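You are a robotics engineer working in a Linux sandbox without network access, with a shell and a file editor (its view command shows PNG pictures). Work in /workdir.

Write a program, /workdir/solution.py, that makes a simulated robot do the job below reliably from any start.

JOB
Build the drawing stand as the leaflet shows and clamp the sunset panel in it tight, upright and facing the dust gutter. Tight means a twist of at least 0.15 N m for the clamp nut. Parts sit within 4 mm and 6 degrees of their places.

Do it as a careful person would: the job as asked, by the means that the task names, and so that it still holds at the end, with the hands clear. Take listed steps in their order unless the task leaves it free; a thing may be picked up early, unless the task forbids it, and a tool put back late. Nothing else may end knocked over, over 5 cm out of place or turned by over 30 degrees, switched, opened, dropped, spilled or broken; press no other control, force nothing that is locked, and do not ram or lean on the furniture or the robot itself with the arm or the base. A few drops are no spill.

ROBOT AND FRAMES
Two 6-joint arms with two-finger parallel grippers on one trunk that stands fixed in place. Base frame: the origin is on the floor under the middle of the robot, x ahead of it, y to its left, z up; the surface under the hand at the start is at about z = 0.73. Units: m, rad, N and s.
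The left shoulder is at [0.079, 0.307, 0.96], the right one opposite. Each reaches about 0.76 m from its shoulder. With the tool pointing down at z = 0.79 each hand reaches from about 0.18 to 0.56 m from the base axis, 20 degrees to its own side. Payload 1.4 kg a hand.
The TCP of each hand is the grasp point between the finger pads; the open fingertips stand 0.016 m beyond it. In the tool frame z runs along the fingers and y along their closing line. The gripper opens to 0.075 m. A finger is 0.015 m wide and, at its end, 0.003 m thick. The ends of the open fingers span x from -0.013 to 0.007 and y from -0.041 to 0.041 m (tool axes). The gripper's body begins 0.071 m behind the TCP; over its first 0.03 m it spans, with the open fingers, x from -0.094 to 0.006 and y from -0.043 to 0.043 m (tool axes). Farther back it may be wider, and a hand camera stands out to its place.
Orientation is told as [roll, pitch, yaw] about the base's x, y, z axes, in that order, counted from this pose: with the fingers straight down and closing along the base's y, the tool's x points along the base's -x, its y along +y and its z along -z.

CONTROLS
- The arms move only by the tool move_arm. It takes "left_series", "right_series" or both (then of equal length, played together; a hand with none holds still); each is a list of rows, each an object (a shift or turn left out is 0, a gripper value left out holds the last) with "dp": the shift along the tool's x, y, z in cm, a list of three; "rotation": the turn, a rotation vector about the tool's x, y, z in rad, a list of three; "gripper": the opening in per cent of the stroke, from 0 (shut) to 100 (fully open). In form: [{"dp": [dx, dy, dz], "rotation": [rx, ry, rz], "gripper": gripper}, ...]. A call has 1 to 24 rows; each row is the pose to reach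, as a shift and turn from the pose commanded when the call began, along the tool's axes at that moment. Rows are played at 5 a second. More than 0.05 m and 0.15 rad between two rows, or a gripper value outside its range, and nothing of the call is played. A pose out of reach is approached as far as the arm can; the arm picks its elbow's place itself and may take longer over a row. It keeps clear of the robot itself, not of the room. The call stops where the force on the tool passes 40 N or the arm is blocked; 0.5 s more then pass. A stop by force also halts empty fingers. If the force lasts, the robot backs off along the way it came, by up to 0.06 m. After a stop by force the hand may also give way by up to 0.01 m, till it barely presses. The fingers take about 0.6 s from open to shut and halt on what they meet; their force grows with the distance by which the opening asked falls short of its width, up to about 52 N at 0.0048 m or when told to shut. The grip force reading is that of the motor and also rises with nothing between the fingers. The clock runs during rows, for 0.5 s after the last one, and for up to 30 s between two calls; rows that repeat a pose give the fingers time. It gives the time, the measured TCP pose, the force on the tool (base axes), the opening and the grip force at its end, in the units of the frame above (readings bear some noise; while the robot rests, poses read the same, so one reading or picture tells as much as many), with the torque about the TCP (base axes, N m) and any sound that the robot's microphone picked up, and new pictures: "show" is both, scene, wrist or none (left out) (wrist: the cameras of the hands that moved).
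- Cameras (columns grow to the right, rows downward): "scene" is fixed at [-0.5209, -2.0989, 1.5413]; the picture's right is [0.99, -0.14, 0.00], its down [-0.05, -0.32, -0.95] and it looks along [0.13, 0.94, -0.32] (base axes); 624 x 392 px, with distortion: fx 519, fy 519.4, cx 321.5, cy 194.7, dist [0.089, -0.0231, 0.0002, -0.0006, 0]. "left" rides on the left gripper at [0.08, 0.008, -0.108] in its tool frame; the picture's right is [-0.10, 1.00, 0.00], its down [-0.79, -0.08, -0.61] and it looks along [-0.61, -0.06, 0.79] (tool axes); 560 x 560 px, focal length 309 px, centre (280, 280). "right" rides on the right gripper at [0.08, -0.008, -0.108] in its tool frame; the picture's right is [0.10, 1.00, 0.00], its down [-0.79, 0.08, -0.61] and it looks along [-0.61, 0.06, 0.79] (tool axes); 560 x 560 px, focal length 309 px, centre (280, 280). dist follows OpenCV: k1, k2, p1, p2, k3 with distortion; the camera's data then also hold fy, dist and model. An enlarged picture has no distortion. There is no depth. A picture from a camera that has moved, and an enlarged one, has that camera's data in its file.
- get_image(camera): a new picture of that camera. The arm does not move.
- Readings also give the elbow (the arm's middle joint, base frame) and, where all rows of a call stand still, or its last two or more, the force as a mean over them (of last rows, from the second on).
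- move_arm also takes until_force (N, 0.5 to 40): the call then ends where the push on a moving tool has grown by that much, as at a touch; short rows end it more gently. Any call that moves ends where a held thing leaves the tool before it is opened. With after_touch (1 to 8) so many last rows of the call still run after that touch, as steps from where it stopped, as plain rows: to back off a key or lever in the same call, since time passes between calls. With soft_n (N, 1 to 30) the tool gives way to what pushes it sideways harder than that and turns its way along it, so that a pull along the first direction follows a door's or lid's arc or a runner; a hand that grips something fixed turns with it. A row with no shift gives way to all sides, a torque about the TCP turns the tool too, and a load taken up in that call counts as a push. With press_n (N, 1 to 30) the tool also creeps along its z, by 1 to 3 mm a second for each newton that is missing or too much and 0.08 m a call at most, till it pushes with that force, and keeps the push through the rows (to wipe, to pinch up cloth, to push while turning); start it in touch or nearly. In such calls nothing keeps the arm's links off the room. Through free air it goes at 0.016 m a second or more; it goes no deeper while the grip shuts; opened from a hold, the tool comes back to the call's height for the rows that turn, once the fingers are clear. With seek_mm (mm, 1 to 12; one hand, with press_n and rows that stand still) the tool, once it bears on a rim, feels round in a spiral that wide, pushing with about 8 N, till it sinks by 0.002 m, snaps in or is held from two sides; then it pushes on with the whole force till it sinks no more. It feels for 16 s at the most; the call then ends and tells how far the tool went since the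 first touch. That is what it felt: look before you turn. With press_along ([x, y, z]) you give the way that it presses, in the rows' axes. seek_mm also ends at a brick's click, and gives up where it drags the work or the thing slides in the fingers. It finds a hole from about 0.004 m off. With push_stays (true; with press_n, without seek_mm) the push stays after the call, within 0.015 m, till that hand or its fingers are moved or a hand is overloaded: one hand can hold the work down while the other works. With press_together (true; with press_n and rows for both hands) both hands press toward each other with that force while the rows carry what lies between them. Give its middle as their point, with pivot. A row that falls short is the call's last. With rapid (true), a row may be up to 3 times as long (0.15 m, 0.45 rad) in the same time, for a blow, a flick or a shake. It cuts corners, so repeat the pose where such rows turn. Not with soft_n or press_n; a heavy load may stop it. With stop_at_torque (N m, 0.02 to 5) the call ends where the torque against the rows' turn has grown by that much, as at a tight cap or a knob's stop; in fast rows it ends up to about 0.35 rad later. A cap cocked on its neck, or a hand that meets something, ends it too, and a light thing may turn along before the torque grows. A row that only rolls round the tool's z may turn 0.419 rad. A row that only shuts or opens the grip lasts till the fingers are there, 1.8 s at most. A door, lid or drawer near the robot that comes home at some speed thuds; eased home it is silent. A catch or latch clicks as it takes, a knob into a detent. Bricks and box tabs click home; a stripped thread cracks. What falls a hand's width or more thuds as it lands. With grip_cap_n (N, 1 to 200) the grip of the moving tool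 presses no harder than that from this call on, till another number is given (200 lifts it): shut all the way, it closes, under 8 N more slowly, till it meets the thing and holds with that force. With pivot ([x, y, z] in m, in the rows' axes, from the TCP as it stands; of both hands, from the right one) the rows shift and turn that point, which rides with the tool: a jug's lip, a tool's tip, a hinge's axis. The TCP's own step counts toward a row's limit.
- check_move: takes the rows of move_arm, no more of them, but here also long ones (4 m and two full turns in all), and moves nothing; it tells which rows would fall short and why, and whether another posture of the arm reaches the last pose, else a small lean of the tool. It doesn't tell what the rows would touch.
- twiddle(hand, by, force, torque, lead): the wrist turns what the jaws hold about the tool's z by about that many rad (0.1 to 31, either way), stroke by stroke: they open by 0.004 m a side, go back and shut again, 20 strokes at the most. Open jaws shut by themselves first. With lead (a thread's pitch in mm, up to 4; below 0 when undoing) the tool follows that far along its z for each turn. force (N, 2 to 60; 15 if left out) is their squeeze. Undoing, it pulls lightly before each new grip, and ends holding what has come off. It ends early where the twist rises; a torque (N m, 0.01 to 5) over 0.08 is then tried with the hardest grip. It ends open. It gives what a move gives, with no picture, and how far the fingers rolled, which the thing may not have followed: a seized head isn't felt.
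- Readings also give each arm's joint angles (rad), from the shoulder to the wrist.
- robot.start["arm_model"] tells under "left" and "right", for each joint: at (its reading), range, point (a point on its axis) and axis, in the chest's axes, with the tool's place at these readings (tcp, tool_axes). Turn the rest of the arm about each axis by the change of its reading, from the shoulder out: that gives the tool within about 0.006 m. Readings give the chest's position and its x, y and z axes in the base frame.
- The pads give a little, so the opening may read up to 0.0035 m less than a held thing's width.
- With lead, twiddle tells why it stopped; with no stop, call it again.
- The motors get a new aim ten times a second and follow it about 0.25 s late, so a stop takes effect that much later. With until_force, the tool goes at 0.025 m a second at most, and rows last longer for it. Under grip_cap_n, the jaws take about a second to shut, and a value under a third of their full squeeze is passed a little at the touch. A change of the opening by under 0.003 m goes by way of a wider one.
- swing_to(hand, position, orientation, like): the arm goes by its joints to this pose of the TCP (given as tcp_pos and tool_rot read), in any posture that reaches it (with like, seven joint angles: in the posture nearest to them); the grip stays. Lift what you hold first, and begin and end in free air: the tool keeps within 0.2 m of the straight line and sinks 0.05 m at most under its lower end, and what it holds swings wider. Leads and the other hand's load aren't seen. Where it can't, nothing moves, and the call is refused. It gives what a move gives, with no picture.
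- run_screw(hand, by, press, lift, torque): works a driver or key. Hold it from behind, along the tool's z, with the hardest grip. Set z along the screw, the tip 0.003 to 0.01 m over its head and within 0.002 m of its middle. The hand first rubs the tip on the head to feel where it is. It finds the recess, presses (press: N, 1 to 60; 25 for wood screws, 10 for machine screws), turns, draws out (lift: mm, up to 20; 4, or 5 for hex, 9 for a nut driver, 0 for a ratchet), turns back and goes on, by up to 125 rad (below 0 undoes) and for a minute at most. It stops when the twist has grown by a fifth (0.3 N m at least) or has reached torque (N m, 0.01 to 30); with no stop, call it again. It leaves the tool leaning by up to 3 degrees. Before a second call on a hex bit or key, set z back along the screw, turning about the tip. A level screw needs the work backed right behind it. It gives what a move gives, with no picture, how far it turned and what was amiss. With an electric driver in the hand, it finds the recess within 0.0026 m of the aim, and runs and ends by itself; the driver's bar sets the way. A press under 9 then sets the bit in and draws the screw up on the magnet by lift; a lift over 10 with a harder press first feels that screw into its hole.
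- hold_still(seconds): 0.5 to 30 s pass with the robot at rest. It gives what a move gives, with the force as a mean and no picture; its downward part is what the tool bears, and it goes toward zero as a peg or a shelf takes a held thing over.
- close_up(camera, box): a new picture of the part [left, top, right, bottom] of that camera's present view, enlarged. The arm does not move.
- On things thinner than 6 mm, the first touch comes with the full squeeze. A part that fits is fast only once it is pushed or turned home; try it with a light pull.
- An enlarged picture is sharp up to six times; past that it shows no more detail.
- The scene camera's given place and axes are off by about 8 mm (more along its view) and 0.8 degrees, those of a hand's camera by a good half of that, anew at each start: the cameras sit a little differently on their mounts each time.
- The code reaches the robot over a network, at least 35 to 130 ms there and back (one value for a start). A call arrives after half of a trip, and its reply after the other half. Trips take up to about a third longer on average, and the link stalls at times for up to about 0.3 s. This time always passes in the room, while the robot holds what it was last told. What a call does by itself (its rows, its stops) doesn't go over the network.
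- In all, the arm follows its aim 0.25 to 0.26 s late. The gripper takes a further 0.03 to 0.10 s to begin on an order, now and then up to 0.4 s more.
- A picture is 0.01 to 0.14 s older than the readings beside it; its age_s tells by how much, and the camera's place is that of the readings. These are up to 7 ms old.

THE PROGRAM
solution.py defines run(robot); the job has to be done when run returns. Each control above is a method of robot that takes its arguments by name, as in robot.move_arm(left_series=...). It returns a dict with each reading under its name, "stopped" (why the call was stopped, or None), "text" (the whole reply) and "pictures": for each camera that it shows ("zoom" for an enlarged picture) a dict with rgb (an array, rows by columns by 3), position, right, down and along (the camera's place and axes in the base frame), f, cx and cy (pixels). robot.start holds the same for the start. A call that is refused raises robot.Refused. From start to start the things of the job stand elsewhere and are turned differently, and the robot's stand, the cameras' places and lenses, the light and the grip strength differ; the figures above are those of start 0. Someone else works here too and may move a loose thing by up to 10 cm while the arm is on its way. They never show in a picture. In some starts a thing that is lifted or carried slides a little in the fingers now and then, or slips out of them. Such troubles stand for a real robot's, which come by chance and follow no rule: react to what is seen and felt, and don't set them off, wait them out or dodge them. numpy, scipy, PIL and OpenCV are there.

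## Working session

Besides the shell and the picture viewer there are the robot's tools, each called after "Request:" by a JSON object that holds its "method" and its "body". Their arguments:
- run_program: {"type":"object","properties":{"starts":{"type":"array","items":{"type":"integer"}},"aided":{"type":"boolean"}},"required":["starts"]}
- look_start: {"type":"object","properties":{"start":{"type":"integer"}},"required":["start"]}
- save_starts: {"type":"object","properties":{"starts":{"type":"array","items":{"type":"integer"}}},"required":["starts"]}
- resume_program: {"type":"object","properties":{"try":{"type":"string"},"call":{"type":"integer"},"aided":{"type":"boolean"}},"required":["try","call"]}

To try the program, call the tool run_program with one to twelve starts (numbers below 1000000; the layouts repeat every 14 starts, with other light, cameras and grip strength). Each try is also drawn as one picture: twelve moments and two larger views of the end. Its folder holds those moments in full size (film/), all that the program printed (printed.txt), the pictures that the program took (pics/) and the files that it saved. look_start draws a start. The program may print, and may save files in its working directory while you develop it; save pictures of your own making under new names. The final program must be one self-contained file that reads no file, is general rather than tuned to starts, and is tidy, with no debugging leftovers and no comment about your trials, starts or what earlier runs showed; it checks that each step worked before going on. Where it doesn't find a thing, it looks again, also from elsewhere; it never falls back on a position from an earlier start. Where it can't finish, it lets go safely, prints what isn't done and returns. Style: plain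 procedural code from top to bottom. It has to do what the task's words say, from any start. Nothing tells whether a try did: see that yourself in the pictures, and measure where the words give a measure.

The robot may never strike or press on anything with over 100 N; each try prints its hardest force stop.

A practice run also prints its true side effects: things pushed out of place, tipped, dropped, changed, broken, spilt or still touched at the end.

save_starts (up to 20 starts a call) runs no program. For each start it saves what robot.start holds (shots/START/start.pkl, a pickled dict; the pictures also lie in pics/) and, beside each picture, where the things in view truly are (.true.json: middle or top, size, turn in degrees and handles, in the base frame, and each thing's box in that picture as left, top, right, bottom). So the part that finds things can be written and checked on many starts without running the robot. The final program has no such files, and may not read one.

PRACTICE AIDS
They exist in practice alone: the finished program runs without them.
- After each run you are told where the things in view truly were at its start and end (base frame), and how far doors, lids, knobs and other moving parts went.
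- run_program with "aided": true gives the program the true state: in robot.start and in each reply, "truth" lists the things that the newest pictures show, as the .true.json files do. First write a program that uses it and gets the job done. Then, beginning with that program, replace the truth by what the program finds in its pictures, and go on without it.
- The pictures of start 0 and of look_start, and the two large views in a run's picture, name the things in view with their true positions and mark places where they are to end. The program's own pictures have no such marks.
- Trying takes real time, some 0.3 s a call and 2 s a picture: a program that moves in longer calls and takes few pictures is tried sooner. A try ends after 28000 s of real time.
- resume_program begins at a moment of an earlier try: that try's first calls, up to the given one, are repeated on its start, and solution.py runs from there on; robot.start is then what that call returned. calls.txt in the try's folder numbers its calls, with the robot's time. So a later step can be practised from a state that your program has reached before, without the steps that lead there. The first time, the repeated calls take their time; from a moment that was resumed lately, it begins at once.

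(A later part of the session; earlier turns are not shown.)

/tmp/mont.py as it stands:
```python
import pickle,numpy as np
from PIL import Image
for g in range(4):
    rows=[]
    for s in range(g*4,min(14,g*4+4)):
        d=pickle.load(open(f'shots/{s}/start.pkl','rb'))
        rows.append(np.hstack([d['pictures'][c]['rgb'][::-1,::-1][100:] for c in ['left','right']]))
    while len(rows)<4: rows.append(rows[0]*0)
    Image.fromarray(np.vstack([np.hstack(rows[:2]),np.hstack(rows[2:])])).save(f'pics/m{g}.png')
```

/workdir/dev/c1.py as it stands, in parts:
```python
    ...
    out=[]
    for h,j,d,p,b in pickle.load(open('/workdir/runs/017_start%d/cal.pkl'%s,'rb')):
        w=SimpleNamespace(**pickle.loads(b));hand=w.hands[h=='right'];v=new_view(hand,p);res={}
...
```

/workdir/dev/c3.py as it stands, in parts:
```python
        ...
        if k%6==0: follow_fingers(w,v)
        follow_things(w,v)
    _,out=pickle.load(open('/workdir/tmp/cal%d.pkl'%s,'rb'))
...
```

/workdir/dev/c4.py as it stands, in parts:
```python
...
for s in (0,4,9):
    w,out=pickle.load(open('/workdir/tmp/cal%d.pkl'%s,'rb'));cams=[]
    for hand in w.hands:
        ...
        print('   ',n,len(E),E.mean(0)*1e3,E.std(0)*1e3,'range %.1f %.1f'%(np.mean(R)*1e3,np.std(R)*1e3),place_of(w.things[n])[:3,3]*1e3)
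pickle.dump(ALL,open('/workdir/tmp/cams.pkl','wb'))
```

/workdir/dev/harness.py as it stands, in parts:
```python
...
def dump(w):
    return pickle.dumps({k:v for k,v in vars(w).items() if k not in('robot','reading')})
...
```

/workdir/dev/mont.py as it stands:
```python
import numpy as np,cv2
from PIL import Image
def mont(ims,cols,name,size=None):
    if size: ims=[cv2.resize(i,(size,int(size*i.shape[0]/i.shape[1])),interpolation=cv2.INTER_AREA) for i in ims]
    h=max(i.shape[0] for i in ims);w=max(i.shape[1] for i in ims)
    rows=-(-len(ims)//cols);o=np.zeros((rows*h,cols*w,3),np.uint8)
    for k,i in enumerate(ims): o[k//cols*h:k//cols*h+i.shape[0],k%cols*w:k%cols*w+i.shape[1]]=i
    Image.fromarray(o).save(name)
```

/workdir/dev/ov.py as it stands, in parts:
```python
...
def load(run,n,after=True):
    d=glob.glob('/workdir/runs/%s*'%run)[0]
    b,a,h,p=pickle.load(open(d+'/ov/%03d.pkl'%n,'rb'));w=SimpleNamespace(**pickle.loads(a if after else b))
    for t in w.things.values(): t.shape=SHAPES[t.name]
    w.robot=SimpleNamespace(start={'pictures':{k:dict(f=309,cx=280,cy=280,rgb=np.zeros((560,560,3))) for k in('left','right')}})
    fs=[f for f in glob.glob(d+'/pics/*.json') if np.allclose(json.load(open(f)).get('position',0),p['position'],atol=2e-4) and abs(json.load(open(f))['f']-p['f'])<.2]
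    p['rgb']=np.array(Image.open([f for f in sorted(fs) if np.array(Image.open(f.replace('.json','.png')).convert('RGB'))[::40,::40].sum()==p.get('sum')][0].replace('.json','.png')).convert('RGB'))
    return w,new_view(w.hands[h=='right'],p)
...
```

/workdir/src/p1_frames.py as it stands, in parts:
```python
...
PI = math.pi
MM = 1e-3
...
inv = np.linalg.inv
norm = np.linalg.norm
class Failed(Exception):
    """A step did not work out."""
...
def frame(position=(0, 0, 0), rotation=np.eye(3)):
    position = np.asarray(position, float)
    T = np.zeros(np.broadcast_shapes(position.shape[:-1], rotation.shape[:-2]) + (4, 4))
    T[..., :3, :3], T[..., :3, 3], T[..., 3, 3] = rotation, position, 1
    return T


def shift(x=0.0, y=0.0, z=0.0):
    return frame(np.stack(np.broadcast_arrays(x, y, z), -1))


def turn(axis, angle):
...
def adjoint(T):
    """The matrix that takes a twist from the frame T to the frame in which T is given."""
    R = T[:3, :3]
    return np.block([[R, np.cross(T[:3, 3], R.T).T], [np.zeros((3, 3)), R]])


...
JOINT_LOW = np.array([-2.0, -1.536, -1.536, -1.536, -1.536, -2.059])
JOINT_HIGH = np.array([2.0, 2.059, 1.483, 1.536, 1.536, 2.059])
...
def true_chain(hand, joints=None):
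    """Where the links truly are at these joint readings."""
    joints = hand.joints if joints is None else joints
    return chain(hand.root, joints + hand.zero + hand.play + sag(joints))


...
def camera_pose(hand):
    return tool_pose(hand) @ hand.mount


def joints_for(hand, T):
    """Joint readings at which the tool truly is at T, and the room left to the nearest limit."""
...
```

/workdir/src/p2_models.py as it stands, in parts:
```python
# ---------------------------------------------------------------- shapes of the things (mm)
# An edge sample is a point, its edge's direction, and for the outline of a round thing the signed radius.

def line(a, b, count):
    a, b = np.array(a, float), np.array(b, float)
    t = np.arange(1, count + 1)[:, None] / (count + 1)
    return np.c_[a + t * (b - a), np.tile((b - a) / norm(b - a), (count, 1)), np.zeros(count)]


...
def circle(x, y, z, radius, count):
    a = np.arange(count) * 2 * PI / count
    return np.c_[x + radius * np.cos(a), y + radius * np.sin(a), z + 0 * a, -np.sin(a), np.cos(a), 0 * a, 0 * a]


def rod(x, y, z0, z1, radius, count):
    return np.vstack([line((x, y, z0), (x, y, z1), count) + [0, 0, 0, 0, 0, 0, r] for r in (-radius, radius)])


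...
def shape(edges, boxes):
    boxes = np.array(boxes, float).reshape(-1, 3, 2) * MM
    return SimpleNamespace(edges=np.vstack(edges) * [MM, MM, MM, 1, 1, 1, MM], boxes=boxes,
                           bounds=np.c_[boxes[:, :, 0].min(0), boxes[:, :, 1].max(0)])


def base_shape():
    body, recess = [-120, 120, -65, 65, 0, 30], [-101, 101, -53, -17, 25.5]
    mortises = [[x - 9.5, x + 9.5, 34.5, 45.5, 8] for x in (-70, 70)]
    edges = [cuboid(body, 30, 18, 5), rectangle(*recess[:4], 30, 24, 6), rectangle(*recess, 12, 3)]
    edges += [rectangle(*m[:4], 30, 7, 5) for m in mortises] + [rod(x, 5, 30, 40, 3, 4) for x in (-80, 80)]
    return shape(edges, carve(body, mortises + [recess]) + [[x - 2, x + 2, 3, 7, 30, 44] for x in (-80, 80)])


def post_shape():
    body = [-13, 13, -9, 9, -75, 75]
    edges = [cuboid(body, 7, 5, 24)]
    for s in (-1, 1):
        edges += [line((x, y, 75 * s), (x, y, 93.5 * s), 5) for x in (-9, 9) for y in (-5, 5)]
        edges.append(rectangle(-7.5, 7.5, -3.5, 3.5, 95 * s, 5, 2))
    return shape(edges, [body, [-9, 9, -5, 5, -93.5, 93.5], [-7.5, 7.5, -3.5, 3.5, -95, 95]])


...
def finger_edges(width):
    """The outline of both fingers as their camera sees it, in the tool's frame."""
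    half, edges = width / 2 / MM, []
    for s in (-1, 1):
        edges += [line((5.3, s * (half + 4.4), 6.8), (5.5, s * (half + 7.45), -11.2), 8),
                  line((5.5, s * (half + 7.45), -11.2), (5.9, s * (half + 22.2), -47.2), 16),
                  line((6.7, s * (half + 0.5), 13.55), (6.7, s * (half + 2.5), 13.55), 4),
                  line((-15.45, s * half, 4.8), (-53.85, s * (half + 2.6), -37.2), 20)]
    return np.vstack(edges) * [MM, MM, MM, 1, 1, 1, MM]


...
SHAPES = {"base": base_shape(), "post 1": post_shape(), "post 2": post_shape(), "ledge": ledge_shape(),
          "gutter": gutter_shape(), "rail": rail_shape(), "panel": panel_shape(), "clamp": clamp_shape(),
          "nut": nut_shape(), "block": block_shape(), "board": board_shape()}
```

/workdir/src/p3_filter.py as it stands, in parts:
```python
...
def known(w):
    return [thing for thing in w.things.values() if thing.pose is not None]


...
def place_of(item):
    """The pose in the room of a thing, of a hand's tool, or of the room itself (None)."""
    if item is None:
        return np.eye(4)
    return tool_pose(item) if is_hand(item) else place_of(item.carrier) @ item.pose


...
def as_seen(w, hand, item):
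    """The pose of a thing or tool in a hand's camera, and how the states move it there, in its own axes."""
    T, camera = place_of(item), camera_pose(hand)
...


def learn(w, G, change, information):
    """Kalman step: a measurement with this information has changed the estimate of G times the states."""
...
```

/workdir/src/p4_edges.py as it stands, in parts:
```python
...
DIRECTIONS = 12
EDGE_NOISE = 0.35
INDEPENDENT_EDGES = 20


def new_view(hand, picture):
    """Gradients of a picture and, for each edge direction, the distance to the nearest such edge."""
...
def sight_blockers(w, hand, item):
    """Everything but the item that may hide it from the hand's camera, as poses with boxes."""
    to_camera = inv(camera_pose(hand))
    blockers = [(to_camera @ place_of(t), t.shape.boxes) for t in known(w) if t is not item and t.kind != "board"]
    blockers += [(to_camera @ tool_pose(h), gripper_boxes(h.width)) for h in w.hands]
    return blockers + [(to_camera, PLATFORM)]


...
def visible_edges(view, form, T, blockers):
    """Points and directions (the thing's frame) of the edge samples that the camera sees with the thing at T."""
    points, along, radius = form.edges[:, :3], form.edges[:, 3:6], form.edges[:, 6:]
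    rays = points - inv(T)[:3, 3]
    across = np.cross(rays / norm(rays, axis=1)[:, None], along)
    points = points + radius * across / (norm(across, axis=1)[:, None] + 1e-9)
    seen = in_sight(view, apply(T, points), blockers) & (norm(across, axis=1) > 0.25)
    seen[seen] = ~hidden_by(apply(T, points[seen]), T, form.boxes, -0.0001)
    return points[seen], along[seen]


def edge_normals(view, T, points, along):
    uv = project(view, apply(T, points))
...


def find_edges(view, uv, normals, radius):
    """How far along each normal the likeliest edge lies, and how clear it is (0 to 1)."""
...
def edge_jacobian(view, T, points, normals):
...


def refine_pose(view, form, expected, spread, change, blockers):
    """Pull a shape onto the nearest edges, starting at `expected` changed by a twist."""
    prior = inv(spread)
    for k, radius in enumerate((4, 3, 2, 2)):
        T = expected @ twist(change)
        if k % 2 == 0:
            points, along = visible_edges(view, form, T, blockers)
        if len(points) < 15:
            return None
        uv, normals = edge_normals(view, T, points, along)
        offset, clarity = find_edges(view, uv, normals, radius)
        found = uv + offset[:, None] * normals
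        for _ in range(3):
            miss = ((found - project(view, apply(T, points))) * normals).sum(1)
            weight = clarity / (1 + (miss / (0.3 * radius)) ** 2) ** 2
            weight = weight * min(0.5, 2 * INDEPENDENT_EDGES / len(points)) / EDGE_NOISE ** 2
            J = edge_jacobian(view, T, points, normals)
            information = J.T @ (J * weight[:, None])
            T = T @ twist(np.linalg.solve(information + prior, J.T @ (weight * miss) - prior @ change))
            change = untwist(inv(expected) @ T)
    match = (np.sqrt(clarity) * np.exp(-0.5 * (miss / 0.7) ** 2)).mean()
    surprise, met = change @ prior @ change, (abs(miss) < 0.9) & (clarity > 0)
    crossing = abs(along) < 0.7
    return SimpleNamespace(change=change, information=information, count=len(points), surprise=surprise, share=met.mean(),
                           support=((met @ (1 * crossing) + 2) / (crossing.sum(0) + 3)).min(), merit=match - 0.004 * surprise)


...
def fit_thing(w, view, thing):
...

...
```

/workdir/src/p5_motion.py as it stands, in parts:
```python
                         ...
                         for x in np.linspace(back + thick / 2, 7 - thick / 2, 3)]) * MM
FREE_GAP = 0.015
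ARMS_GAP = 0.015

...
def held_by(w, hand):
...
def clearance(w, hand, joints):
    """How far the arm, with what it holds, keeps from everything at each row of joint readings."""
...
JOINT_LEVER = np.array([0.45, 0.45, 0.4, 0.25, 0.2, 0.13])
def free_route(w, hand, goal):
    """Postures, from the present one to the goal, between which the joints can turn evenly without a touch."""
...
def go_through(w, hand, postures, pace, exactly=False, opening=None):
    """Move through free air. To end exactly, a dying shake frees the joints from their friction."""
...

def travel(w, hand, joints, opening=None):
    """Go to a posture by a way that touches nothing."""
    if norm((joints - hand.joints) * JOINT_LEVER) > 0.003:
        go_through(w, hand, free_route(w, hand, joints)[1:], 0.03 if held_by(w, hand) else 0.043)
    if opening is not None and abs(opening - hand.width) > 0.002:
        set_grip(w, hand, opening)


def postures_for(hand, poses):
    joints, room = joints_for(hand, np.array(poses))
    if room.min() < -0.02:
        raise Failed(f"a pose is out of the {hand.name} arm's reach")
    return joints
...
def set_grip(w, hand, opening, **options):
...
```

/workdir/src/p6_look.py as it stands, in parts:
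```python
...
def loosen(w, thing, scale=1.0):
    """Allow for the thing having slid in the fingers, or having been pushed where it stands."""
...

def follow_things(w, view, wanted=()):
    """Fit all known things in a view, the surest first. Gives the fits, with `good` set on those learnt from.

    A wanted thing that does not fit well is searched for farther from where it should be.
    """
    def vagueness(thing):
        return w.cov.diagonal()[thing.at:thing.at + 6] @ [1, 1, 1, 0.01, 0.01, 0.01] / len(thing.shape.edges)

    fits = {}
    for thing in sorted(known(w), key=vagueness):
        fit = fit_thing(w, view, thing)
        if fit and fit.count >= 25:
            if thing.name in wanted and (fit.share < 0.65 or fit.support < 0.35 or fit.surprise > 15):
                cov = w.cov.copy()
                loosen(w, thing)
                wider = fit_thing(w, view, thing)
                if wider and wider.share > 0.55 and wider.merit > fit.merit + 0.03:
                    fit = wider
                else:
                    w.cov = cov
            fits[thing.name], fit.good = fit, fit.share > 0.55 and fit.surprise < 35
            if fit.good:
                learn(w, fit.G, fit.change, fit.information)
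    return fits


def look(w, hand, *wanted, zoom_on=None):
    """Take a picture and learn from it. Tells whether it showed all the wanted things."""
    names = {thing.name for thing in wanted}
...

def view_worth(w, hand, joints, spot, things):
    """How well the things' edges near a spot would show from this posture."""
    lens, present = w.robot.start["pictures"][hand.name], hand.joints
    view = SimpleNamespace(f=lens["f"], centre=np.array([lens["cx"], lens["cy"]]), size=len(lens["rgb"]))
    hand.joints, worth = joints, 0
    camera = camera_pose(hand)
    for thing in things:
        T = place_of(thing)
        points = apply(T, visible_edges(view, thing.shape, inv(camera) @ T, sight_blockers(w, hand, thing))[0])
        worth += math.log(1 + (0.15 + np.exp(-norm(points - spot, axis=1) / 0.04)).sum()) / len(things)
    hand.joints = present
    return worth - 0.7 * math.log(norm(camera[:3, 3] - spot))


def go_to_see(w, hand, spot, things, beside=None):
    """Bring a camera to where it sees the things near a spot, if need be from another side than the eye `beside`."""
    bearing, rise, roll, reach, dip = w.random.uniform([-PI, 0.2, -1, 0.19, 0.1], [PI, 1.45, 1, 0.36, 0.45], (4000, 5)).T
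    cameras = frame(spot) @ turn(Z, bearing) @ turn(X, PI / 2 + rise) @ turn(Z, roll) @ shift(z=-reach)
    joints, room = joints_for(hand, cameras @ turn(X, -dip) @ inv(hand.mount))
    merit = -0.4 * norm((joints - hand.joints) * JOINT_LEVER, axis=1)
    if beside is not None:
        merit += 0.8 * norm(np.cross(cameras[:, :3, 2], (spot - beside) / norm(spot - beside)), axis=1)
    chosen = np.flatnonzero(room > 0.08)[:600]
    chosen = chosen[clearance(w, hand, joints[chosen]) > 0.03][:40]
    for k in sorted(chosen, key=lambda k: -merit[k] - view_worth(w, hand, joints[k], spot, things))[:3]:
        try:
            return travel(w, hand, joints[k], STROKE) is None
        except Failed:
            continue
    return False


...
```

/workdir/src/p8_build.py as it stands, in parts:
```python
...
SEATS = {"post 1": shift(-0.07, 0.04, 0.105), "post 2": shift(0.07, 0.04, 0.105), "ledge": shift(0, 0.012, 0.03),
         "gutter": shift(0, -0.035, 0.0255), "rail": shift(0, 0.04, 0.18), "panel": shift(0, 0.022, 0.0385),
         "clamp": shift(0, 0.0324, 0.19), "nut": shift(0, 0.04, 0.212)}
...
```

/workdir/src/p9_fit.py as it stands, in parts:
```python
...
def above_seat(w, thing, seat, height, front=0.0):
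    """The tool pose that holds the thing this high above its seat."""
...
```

```bash
cd /workdir/dev && cat > c5.py <<'E'
from common import *
np.set_printoptions(precision=2,suppress=True,linewidth=220)
CAM=pickle.load(open('/workdir/tmp/cams.pkl','rb'));R={}
for s in (0,4,9):
    W,_=pickle.load(open('/workdir/tmp/cal%d.pkl'%s,'rb'))
    for k,(h,j,d,p,b) in enumerate(pickle.load(open('/workdir/runs/017_start%d/cal.pkl'%s,'rb'))):
        w=SimpleNamespace(**pickle.loads(b));hand=w.hands[h=='right'];v=new_view(hand,p)
        for n,t in w.things.items():
            T=inv(CAM[s][k])@place_of(W.things[n]);P,A=visible_edges(v,SHAPES[n],T,sight_blockers(w,hand,t))
            if len(P)<10: continue
            uv,N=edge_normals(v,T,P,A);o,c=find_edges(v,uv,N,3);J=edge_jacobian(v,T,P,N)[:,:3];g=norm(J,axis=1)
            ray=inv(T)[:3,3]-P
            R.setdefault(t.kind,[]).append(np.c_[P*1e3,A,J/g[:,None],ray/norm(ray,axis=1)[:,None],o/g*1e3,c,g*1e-3,0*c+s,0*c+k])
pickle.dump({k:np.vstack(v) for k,v in R.items()},open('/workdir/tmp/res.pkl','wb'))
E
OMP_NUM_THREADS=1 python c5.py
cat > c6.py <<'E'
from common import *
R=pickle.load(open('/workdir/tmp/res.pkl','rb'))
def table(kind,sel,up,side,label):
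    r=R[kind];r=r[sel(r)&(r[:,13]>0)&(r[:,14]>.9)];u=up(r);s=side(r)
    phi=np.arctan2((r[:,9:12]*s).sum(1),(r[:,9:12]*u).sum(1));e=np.cos(phi)[:,None]*s-np.sin(phi)[:,None]*u
    o=r[:,12]*np.sign((r[:,6:9]*e).sum(1));phi=np.degrees(phi)
    print('%-14s'%label,*['%d:%5.2f'%(a+7,np.median(o[m])) for a in range(-90,180,15) for m in [(phi>a)&(phi<a+15)] if m.sum()>40])
ax=lambda k:(lambda r:np.eye(3)[k]*np.sign(r[:,k:k+1]));Zu=lambda r:np.tile([0,0,1.],(len(r),1))
eq=lambda a,b:abs(abs(a)-b)<.01
for kind,(X_,Y_,Z_) in dict(base=(120,65,30),ledge=(100,18,24),rail=(95,11,22),gutter=(100,17,20),block=(70,35,28),clamp=(25,26.5,22)).items():
    table(kind,lambda r:eq(r[:,1],Y_)&eq(r[:,2],Z_),Zu,ax(1),kind+' top y')
    table(kind,lambda r:eq(r[:,0],X_)&eq(r[:,2],Z_),Zu,ax(0),kind+' top x')
    table(kind,lambda r:eq(r[:,1],Y_)&eq(r[:,2],0),Zu,ax(1),kind+' bot y')
    table(kind,lambda r:eq(r[:,0],X_)&eq(r[:,2],0),Zu,ax(0),kind+' bot x')
    table(kind,lambda r:eq(r[:,0],X_)&eq(r[:,1],Y_),ax(1),ax(0),kind+' vert')
Yu=lambda r:np.tile([0,1.,0],(len(r),1))
table('post',lambda r:eq(r[:,0],13)&(r[:,1]>8.99),Yu,ax(0),'post top')
table('post',lambda r:eq(r[:,0],13)&(r[:,1]<-8.99),Yu,ax(0),'post bot')
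table('post',lambda r:eq(r[:,2],75)&(r[:,1]>8.99),Yu,ax(2),'post should')
table('post',lambda r:eq(r[:,2],95)&(r[:,1]>3.49),Yu,ax(2),'post end')
table('post',lambda r:eq(r[:,0],9)&(r[:,1]>4.99),Yu,ax(0),'tenon')
for y,sg in((-53,1),(-17,-1),(34.5,1),(45.5,-1)): table('base',lambda r:(abs(r[:,1]-y)<.01)&eq(r[:,2],30),Zu,lambda r:sg*Yu(r),'rim %s'%y)
for x,sg in((101,-1),(79.5,-1),(60.5,1)): table('base',lambda r:eq(r[:,0],x)&eq(r[:,2],30),Zu,lambda r:sg*ax(0)(r),'rim x%s'%x)
for z in(0,9): table('board',lambda r:eq(r[:,1],0)&eq(r[:,2],z),Zu,lambda r:-Yu(r),'board %d'%z)
table('board',lambda r:eq(r[:,0],370)&eq(r[:,2],9),Zu,ax(0),'board x')
E
python c6.py
```

```text
base top y     -83: 0.02 -68:-0.03 -53:-0.00 -38:-0.00 -23:-0.14 -8:-0.07 7:-0.09 22:-0.06 37: 0.01 52: 0.01 67: 0.08
base top x     -83:-0.03 -68:-0.02 -53: 0.04 -38:-0.03 -23:-0.17 -8:-0.18 7:-0.27 22:-0.13 37: 0.07 52: 0.07
base bot y     7:-0.79 22:-1.13 37:-0.61 52:-0.57 67: 0.13
base bot x     7:-0.40 22:-0.18 37: 0.96
base vert      -83:-0.09 -68:-0.13 -53:-0.23 -38:-0.07 -23:-0.06 -8:-0.23 7: 0.02 22: 0.35 37: 0.36 97:-0.22 127: 0.23 142: 0.26 157: 0.00 172:-0.09
ledge top y    -68: 0.34 -53: 0.01 -38: 0.01 -23: 0.04 -8:-0.00 7:-0.20 22:-0.10 37:-0.09 52: 0.01 82: 0.81
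ledge top x    -68: 0.15 -53: 0.14 -38: 0.14 -23: 0.16 -8: 0.03 7:-0.24 22:-0.55 37: 0.06 52:-0.04 67: 0.21
ledge bot y    7:-0.09 22:-0.25 37:-0.27 52:-0.38
ledge bot x    7:-0.17 22:-0.47 37:-0.16
ledge vert     -83:-0.25 -68:-0.16 -53:-0.47 -38:-0.30 -23:-0.17 -8: 0.42 7: 0.31 22: 0.68 37:-0.11 112: 0.19 127: 0.34 142: 0.19 157: 0.39 172: 0.02
rail top y     -68:-0.09 -53: 0.07 37: 0.55 52:-0.14 67: 0.09
rail top x     7: 0.14
rail bot y     22: 0.67 37: 0.52 52:-0.42
rail bot x     7: 0.41
rail vert      7: 1.37 172: 0.31
gutter top y   -68:-0.26 -53:-0.41 -38:-0.73 -23:-0.67 -8:-0.22 7: 0.09 22:-0.04 37:-0.24 52:-0.15 67: 0.00
gutter top x   -53:-0.13 -38:-0.54 -23:-0.18 -8:-0.26 7: 0.01 22:-0.06 37:-0.02 52: 0.17 67:-0.12
gutter bot y   7: 0.54 22:-0.15 37:-0.13 52:-0.20 67:-0.59
gutter bot x   7:-0.85 22:-0.70 37:-0.33 52:-0.61 67: 0.23
gutter vert    -8: 1.04 172: 0.60
block top y    22: 0.60 37: 0.56 52: 0.15 67: 0.61
block top x    7:-0.06
block bot y    22: 0.35 37: 0.23 52:-0.64 67:-0.51
block bot x    7: 0.02 22:-0.20
block vert     -38: 0.10 -23: 0.26 7: 0.44 52:-0.25
clamp top y    -53: 0.03 -8: 0.17 37:-0.20 52: 0.07 67: 0.06
clamp top x    -53: 0.59 -23:-0.06 37: 0.07 52: 0.04
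clamp bot y    37:-0.03 52:-0.36
clamp bot x   
clamp vert     -53:-0.03 -23:-0.21 97:-0.12
post top       -68:-0.12 -53:-0.29 -38:-0.07 -23:-0.48 -8:-0.43 7: 0.03 22:-0.22 37:-0.21 52: 0.14 67: 0.04
post bot       7:-0.16 22:-0.26 37:-0.53 52:-0.32 67:-0.40
post should    -68: 0.66 -53: 0.11 -38: 0.24 -23: 0.11 7:-0.01 22:-0.07 37: 0.16 52: 0.18 67: 0.21
post end       -38: 0.68 7:-0.36 22:-0.10 37: 0.23 52:-0.06 67: 0.07
tenon          -68: 0.23 -53: 0.05 -38: 0.26 -23: 0.02 -8:-0.05 7: 0.41 22: 0.10 37:-0.06 52:-0.02 67:-0.14
rim -53        -68: 0.10 -53: 0.09 -38:-0.29 -23:-0.44 -8:-0.53 7:-0.37 22:-0.20 37:-0.18 52: 0.05 67: 0.17 82: 0.13
rim -17        -68:-0.16 -53:-0.13 -38:-0.26 -23:-0.30 -8:-0.60 7:-0.25 22:-0.09 37: 0.02 52: 0.10 67: 0.19
rim 34.5       -83:-0.14 -68:-0.03 -53:-0.02 -38:-0.01 -23:-0.20 -8:-0.25 7:-0.14 22:-0.15 37:-0.05 52: 0.07 67: 0.18
rim 45.5       -68: 0.21 -53: 0.11 -38: 0.00 -23: 0.03 -8:-0.11 7:-0.23 22:-0.20 37:-0.20 52:-0.10 67: 0.08 82: 0.21
rim x101       -38:-0.33 -23:-0.53 -8:-0.59 7:-0.23 22:-0.33 37:-0.18 52:-0.06 67: 0.28 82: 0.62
rim x79.5      -53:-0.21 -38:-0.05 -23:-0.11 -8:-0.12 7:-0.16 22:-0.38 37:-0.30 52:-0.17 67: 0.03
rim x60.5      -68:-0.06 -53: 0.07 -38: 0.09 -23:-0.01 -8:-0.05 7:-0.22 22:-0.21 37:-0.08 52: 0.06
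board 0        7: 0.03 22:-0.28 37:-0.52 52:-0.47
board 9        -23:-0.04 -8:-0.23 7: 0.03 22: 0.13 37: 0.15 52: 0.22 67: 0.30
board x        -68: 0.38 -53:-0.05 -38: 0.66
```

```bash
cd /workdir/dev && cat >> common.py <<'E'
def ck(run,tag):
    d,start,n=pickle.load(open(glob.glob('/workdir/runs/%s*'%run)[0]+'/ck_%s.pkl'%tag,'rb'));w=SimpleNamespace(**pickle.loads(d));w.robot=SimpleNamespace(start=start)
    for t in w.things.values(): t.shape=SHAPES[t.name]
    return w
E
cat > t1.py <<'E'
from common import *
w=ck('018_start0','tookledge');t=w.things['ledge'];h=t.carrier
for f in (0,.02,.04):
    g=postures_for(h,above_seat(w,t,SEATS['ledge'],.032,f));print(h.joints,g,clearance(w,h,np.array([h.joints,g]))*1e3)
print(w.hands[0].joints)
for k in range(5):
    t0=time.time()
    try: print(len(free_route(w,h,g)))
    except Failed as e: print(e)
    print(time.time()-t0)
E
OMP_NUM_THREADS=1 python t1.py
```

```text
[ 1.07  1.15 -0.82  1.07  0.01  0.01] [ 0.57  0.41  0.45  0.62  0.16 -1.05] [39.41 -1.23]
[ 1.07  1.15 -0.82  1.07  0.01  0.01] [ 0.6   0.36  0.53  0.59  0.16 -1.02] [39.41  5.84]
[ 1.07  1.15 -0.82  1.07  0.01  0.01] [ 0.64  0.3   0.61  0.56  0.15 -0.98] [39.41  9.74]
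[ 0.35 -0.34  0.19  1.25  0.    0.  ]
the right arm has no free way
5.462721347808838
the right arm has no free way
7.0506157875061035
the right arm has no free way
5.838297128677368
the right arm has no free way
5.638238191604614
the right arm has no free way
5.404526472091675
```

```bash
cd /workdir && cat > dev/ed.py <<'E'
def sub(path,*pairs):
    path='/workdir/'+(path if '/' in path else __import__('glob').glob('src/'+path+'*',root_dir='/workdir')[0]);s=open(path).read()
    for a,b in zip(pairs[::2],pairs[1::2]):
        assert s.count(a)==1,(s.count(a),a);s=s.replace(a,b)
    open(path,'w').write(s)
def fn(path,name,new):
    import re
    path='/workdir/'+(path if '/' in path else __import__('glob').glob('src/'+path+'*',root_dir='/workdir')[0]);s=open(path).read()
    m=re.search(r'^def %s\(.*?(?=\n\n\n|\Z)'%name,s,re.S|re.M);assert m,name
    open(path,'w').write(s[:m.start()]+new.strip('\n')+s[m.end()+(0 if new.strip() else 3):])
E
cd dev; python - <<'E'
from ed import *
sub('p2','''# An edge sample is a point, its edge's direction, and for the outline of a round thing the signed radius.

def line(a, b, count):''','''# An edge sample is a point, its edge's direction, for the outline of a round thing the signed radius, and a weight:
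# the edges on which a thing stands blur into its shadow and count for little.

def line(a, b, count):''',
"(count, 1)), np.zeros(count)]","(count, 1)), 0 * t, 0 * t + (0.15 if a[2] == b[2] == 0 else 1)]",
"0 * a, 0 * a]","0 * a, 0 * a, 1 + 0 * a]","[0, 0, 0, 0, 0, 0, r]","[0, 0, 0, 0, 0, 0, r, 0]",
"edges=np.vstack(edges) * [MM, MM, MM, 1, 1, 1, MM]","edges=np.vstack(edges) * [MM, MM, MM, 1, 1, 1, MM, 1]",
"return np.vstack(edges) * [MM, MM, MM, 1, 1, 1, MM]","return np.vstack(edges) * [MM, MM, MM, 1, 1, 1, MM, 1]",
"[-101, 101, -53, -17, 25.5]","[-101.2, 101.2, -53.2, -16.8, 25.5]",
"body = [-13, 13, -9, 9, -75, 75]","body = [-12.85, 12.85, -8.9, 8.9, -75, 75]")
sub('p4','if t is not item and t.kind != "board"]','if t is not item]',
'''Points and directions (the thing's frame) of the edge samples that the camera sees with the thing at T."""
    points, along, radius = form.edges[:, :3], form.edges[:, 3:6], form.edges[:, 6:]''',
'''Points and weighted directions (the thing's frame) of the edge samples in sight with the thing at T."""
    points, along, radius = form.edges[:, :3], form.edges[:, 3:6], form.edges[:, 6:7]''',
"return points[seen], along[seen]","return points[seen], (along * form.edges[:, 7:])[seen]",
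'''def refine_pose(''','''def edge_weights(J, along):
    """The information in each sample: the picture and the shape both err, and neighbouring samples err alike."""
    noise = EDGE_NOISE ** 2 + (SHAPE_NOISE * norm(J[:, :3], axis=1)) ** 2
    return norm(along, axis=1) * min(0.5, INDEPENDENT_EDGES / len(J)) / noise


def refine_pose(''',
'''            weight = clarity / (1 + (miss / (0.3 * radius)) ** 2) ** 2
            weight = weight * min(0.5, 2 * INDEPENDENT_EDGES / len(points)) / EDGE_NOISE ** 2
            J = edge_jacobian(view, T, points, normals)
''','''            J = edge_jacobian(view, T, points, normals)
            off = miss / np.hypot(1, 2 * SHAPE_NOISE * norm(J[:, :3], axis=1))
            weight = clarity / (1 + (off / (0.3 * radius)) ** 2) ** 2 * edge_weights(J, along)
''',
"(miss / 0.7) ** 2","(off / 0.7) ** 2","(abs(miss) < 0.9)","(abs(off) < 0.9)","crossing = abs(along) < 0.7","crossing = (abs(along) < 0.7) * norm(along, axis=1)[:, None]","met @ (1 * crossing)","met @ crossing",
"EDGE_NOISE = 0.35\nINDEPENDENT_EDGES = 20","EDGE_NOISE = 0.3\nSHAPE_NOISE = 0.0002\nINDEPENDENT_EDGES = 40")
fn('p6','follow_things','''
def follow_things(w, view, wanted=()):
    """Fit all known things in a view, the surest first. Gives the fits, with `good` set on those learnt from.

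    A wanted thing that does not fit well is searched for farther from where it should be.
    """
    def sureness(thing):
        points = visible_edges(view, thing.shape, as_seen(w, view.hand, thing)[0], [])[0]
        return len(points) / (1e-6 + w.cov.diagonal()[thing.at:thing.at + 6] @ [1, 1, 1, 0.01, 0.01, 0.01]) ** 0.25

    fits = {}
    for thing in sorted(known(w), key=sureness, reverse=True):
        fit = fit_thing(w, view, thing)
        if fit and fit.count >= 25:
            if thing.name in wanted and (fit.share < 0.65 or fit.support < 0.4 or fit.surprise > 25):
                cov = w.cov.copy()
                loosen(w, thing)
                wider = fit_thing(w, view, thing)
                if wider and wider.share > 0.55 and wider.merit > fit.merit + 0.03:
                    fit = wider
                else:
                    w.cov = cov
            fits[thing.name] = fit
            fit.good = fit.share > 0.55 and fit.support > 0.25 and fit.surprise < (35 if thing.name in wanted else 18)
            if fit.good:
                learn(w, fit.G, fit.change, fit.information)
    return fits
''')
fn('p6','view_worth','''
def doubt_left(w, hand, joints, spot, things):
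    """How unsure the things' places near a spot would still be after a picture from this posture."""
    lens, present = w.robot.start["pictures"][hand.name], hand.joints
    view = SimpleNamespace(f=lens["f"], centre=np.array([lens["cx"], lens["cy"]]), size=len(lens["rgb"]))
    hand.joints, variance = joints, 0
    for thing in things:
        T, information = inv(camera_pose(hand)) @ place_of(thing), np.diag(np.repeat([0.003, 0.01], 3) ** -2.0)
        points, along = visible_edges(view, thing.shape, T, sight_blockers(w, hand, thing))
        if len(points) >= 35:
            J = edge_jacobian(view, T, points, edge_normals(view, T, points, along)[1])
            J = np.sqrt(edge_weights(J, along))[:, None] * J @ adjoint(inv(place_of(thing)) @ frame(spot))
            information += J.T @ J
        variance += inv(information).diagonal()[:3].sum()
    hand.joints = present
    return math.sqrt(variance)
''')
fn('p6','go_to_see','''
def go_to_see(w, hand, spot, things):
    """Bring a camera to where it sees the things near a spot well. Tells whether there was such a place."""
    bearing, rise, roll, reach, dip = w.random.uniform([-PI, 0.1, -1.3, 0.16, 0.1], [PI, 1.45, 1.3, 0.34, 0.5], (6000, 5)).T
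    cameras = frame(spot) @ turn(Z, bearing) @ turn(X, PI / 2 + rise) @ turn(Z, roll) @ shift(z=-reach)
    joints, room = joints_for(hand, cameras @ turn(X, -dip) @ inv(hand.mount))
    joints = joints[room > 0.08][:600]
    joints = joints[clearance(w, hand, joints) > 0.03][:50]
    for posture in sorted(joints, key=lambda posture: doubt_left(w, hand, posture, spot, things))[:3]:
        try:
            travel(w, hand, posture)
            return True
        except Failed:
            continue
    return False
''')
fn('p5','free_route','''
def free_route(w, hand, goal, gap):
    """Postures, from the present one to the goal, between which the joints can turn evenly and keep the gap; or None."""
    ends = np.array([hand.joints, goal])
    end_gaps = clearance(w, hand, ends) - 0.002
    tools = true_chain(hand, ends)[6]
    raised = [shift(z=up) @ T @ shift(z=-back) for T in tools for up in (0, 0.04, 0.09, 0.15, 0.21) for back in (0, 0.06, 0.12)]
    raised, room = joints_for(hand, np.array(raised))
    near = np.repeat(raised, 3, 0) + w.random.normal(size=(3 * len(raised), 6)) * 0.15
    far = ends[0] + w.random.random((90, 1)) * (ends[1] - ends[0]) + w.random.normal([0, -0.3, -0.2, 0, 0, 0], 0.4, (90, 6))
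    spare = np.r_[raised[room > 0], np.clip(np.r_[near, far], JOINT_LOW + 0.15, JOINT_HIGH - 0.15)]
    nodes = np.r_[ends, spare[clearance(w, hand, spare) > min(gap, *end_gaps)]]
    length = norm((nodes[:, None] - nodes) * JOINT_LEVER, axis=2)
    cost, passed = length + 0.05, set()

    def blocked(way):
        from_ends = norm((way[:, None] - ends) * JOINT_LEVER, axis=2)
        return (clearance(w, hand, way) < np.minimum(gap, (end_gaps + 0.05 * from_ends).min(1))).any()

    for _ in range(400):
        before = dijkstra(cost, indices=1, return_predecessors=True)[1]
        if before[0] < 0:
            break
        route = [0]
        while route[-1] != 1:
            route.append(before[route[-1]])
        for i, j in zip(route, route[1:]):
            way = np.linspace(nodes[i], nodes[j], int(length[i, j] / 0.012) + 4)
            if (i, j) not in passed and (blocked(way[2::5]) or blocked(way)):
                cost[[i, j]] *= 1.02
                cost[:, [i, j]] *= 1.02
                cost[i, j] = cost[j, i] = 0
                break
            passed.add((i, j))
        else:
            return nodes[route]
    return None
''')
fn('p5','travel','''
def travel(w, hand, joints, opening=None):
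    """Go to a posture by a way that touches nothing."""
    if norm((joints - hand.joints) * JOINT_LEVER) > 0.003:
        routes = (free_route(w, hand, joints, gap) for gap in (0.015, 0.01, 0.005))
        route = next((route for route in routes if route is not None), None)
        if route is None:
            raise Failed(f"the {hand.name} arm has no free way")
        go_through(w, hand, route[1:], 0.03 if held_by(w, hand) else 0.043)
    if opening is not None and abs(opening - hand.width) > 0.002:
        set_grip(w, hand, opening)
''')
sub('p5',"FREE_GAP = 0.015\n","")
E
sed -i 's/try: print(len(free_route(w,h,g)))/try: print(free_route(w,h,g,.015))/' t1.py; OMP_NUM_THREADS=1 python t1.py;  OMP_NUM_THREADS=1 python c3.py
```

```text
[ 1.07  1.15 -0.82  1.07  0.01  0.01] [ 0.57  0.41  0.45  0.62  0.16 -1.05] [39.41 -1.13]
[ 1.07  1.15 -0.82  1.07  0.01  0.01] [ 0.6   0.36  0.53  0.59  0.16 -1.02] [39.41  5.99]
[ 1.07  1.15 -0.82  1.07  0.01  0.01] [ 0.64  0.3   0.61  0.56  0.15 -0.98] [39.41  9.92]
[ 0.35 -0.34  0.19  1.25  0.    0.  ]
[[ 1.07  1.15 -0.82  1.07  0.01  0.01]
 [ 1.07  1.06 -0.87  1.22  0.01  0.01]
 [ 0.69  0.18  0.4   1.1   0.28 -0.98]
 [ 0.64  0.3   0.61  0.56  0.15 -0.98]]
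1.247459888458252
[[ 1.07  1.15 -0.82  1.07  0.01  0.01]
 [ 1.14  1.09 -0.91  1.31 -0.04 -0.07]
 [ 0.71  0.17  0.1   1.16  0.17 -0.82]
 [ 0.64  0.21  0.54  0.72  0.15 -0.98]
 [ 0.64  0.3   0.61  0.56  0.15 -0.98]]
3.075958728790283
[[ 1.07  1.15 -0.82  1.07  0.01  0.01]
 [ 1.07  0.63 -0.33  1.03 -0.16  0.32]
 [ 0.67  0.2   0.45  0.93  0.15 -1.04]
 [ 0.64  0.3   0.61  0.56  0.15 -0.98]]
1.4252378940582275
[[ 1.07  1.15 -0.82  1.07  0.01  0.01]
 [ 1.13  0.97 -0.46  0.99 -0.31 -0.28]
 [ 0.95  0.25  0.38  0.76  0.1  -0.99]
 [ 0.64  0.21  0.54  0.72  0.15 -0.98]
 [ 0.64  0.3   0.61  0.56  0.15 -0.98]]
2.0225841999053955
[[ 1.07  1.15 -0.82  1.07  0.01  0.01]
 [ 1.07  1.06 -0.87  1.22  0.01  0.01]
 [ 0.8   0.2   0.47  1.05 -0.04 -0.72]
 [ 0.64  0.3   0.61  0.56  0.15 -0.98]]
1.417839765548706
0 left [2.2 0.8 0.8 1.6 5.3 3.6] 2.9 6.1 [-9.1 -2.4  3.9  3.6 -8.6  0.1] [  5.    1.2   0.2 -35.8   2.2  20.2]
0 right [1.7 1.8 1.1 2.6 5.5 3.1] 3.9 9.3 [ 0.3 -1.1  4.3  0.6 -9.4  0.1] [  3.9  -5.4   9.6 -12.2  -5.2  13.5]
4 left [1.5 1.7 0.9 3.5 4.1 2.8] 4.1 12.0 [  7.5  -0.4   1.2  -0.6 -13.5  -0. ] [ -0.5   6.7   3.4  25.2  20.2 -24.6]
4 right [1.3 1.3 1.5 4.1 2.6 3.9] 4.5 16.6 [-1.5 -0.1  4.1  3.4 -9.4  0.3] [  9.4   8.4  -0.3 -11.  -35.2  17.7]
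9 left [1.1 1.2 0.9 3.5 1.9 3. ] 2.4 8.5 [-9.7 -0.3  4.5  2.2 -5.9 -0.1] [ -4.3  -7.    8.3 -54.    0.2  34.4]
9 right [1.2 1.4 1.2 2.6 2.2 2.7] 3.4 10.3 [ 9.6 -2.2  4.5  0.1 -8.8 -0. ] [-0.3  6.5 12.2 23.  -1.2 33.8]
```

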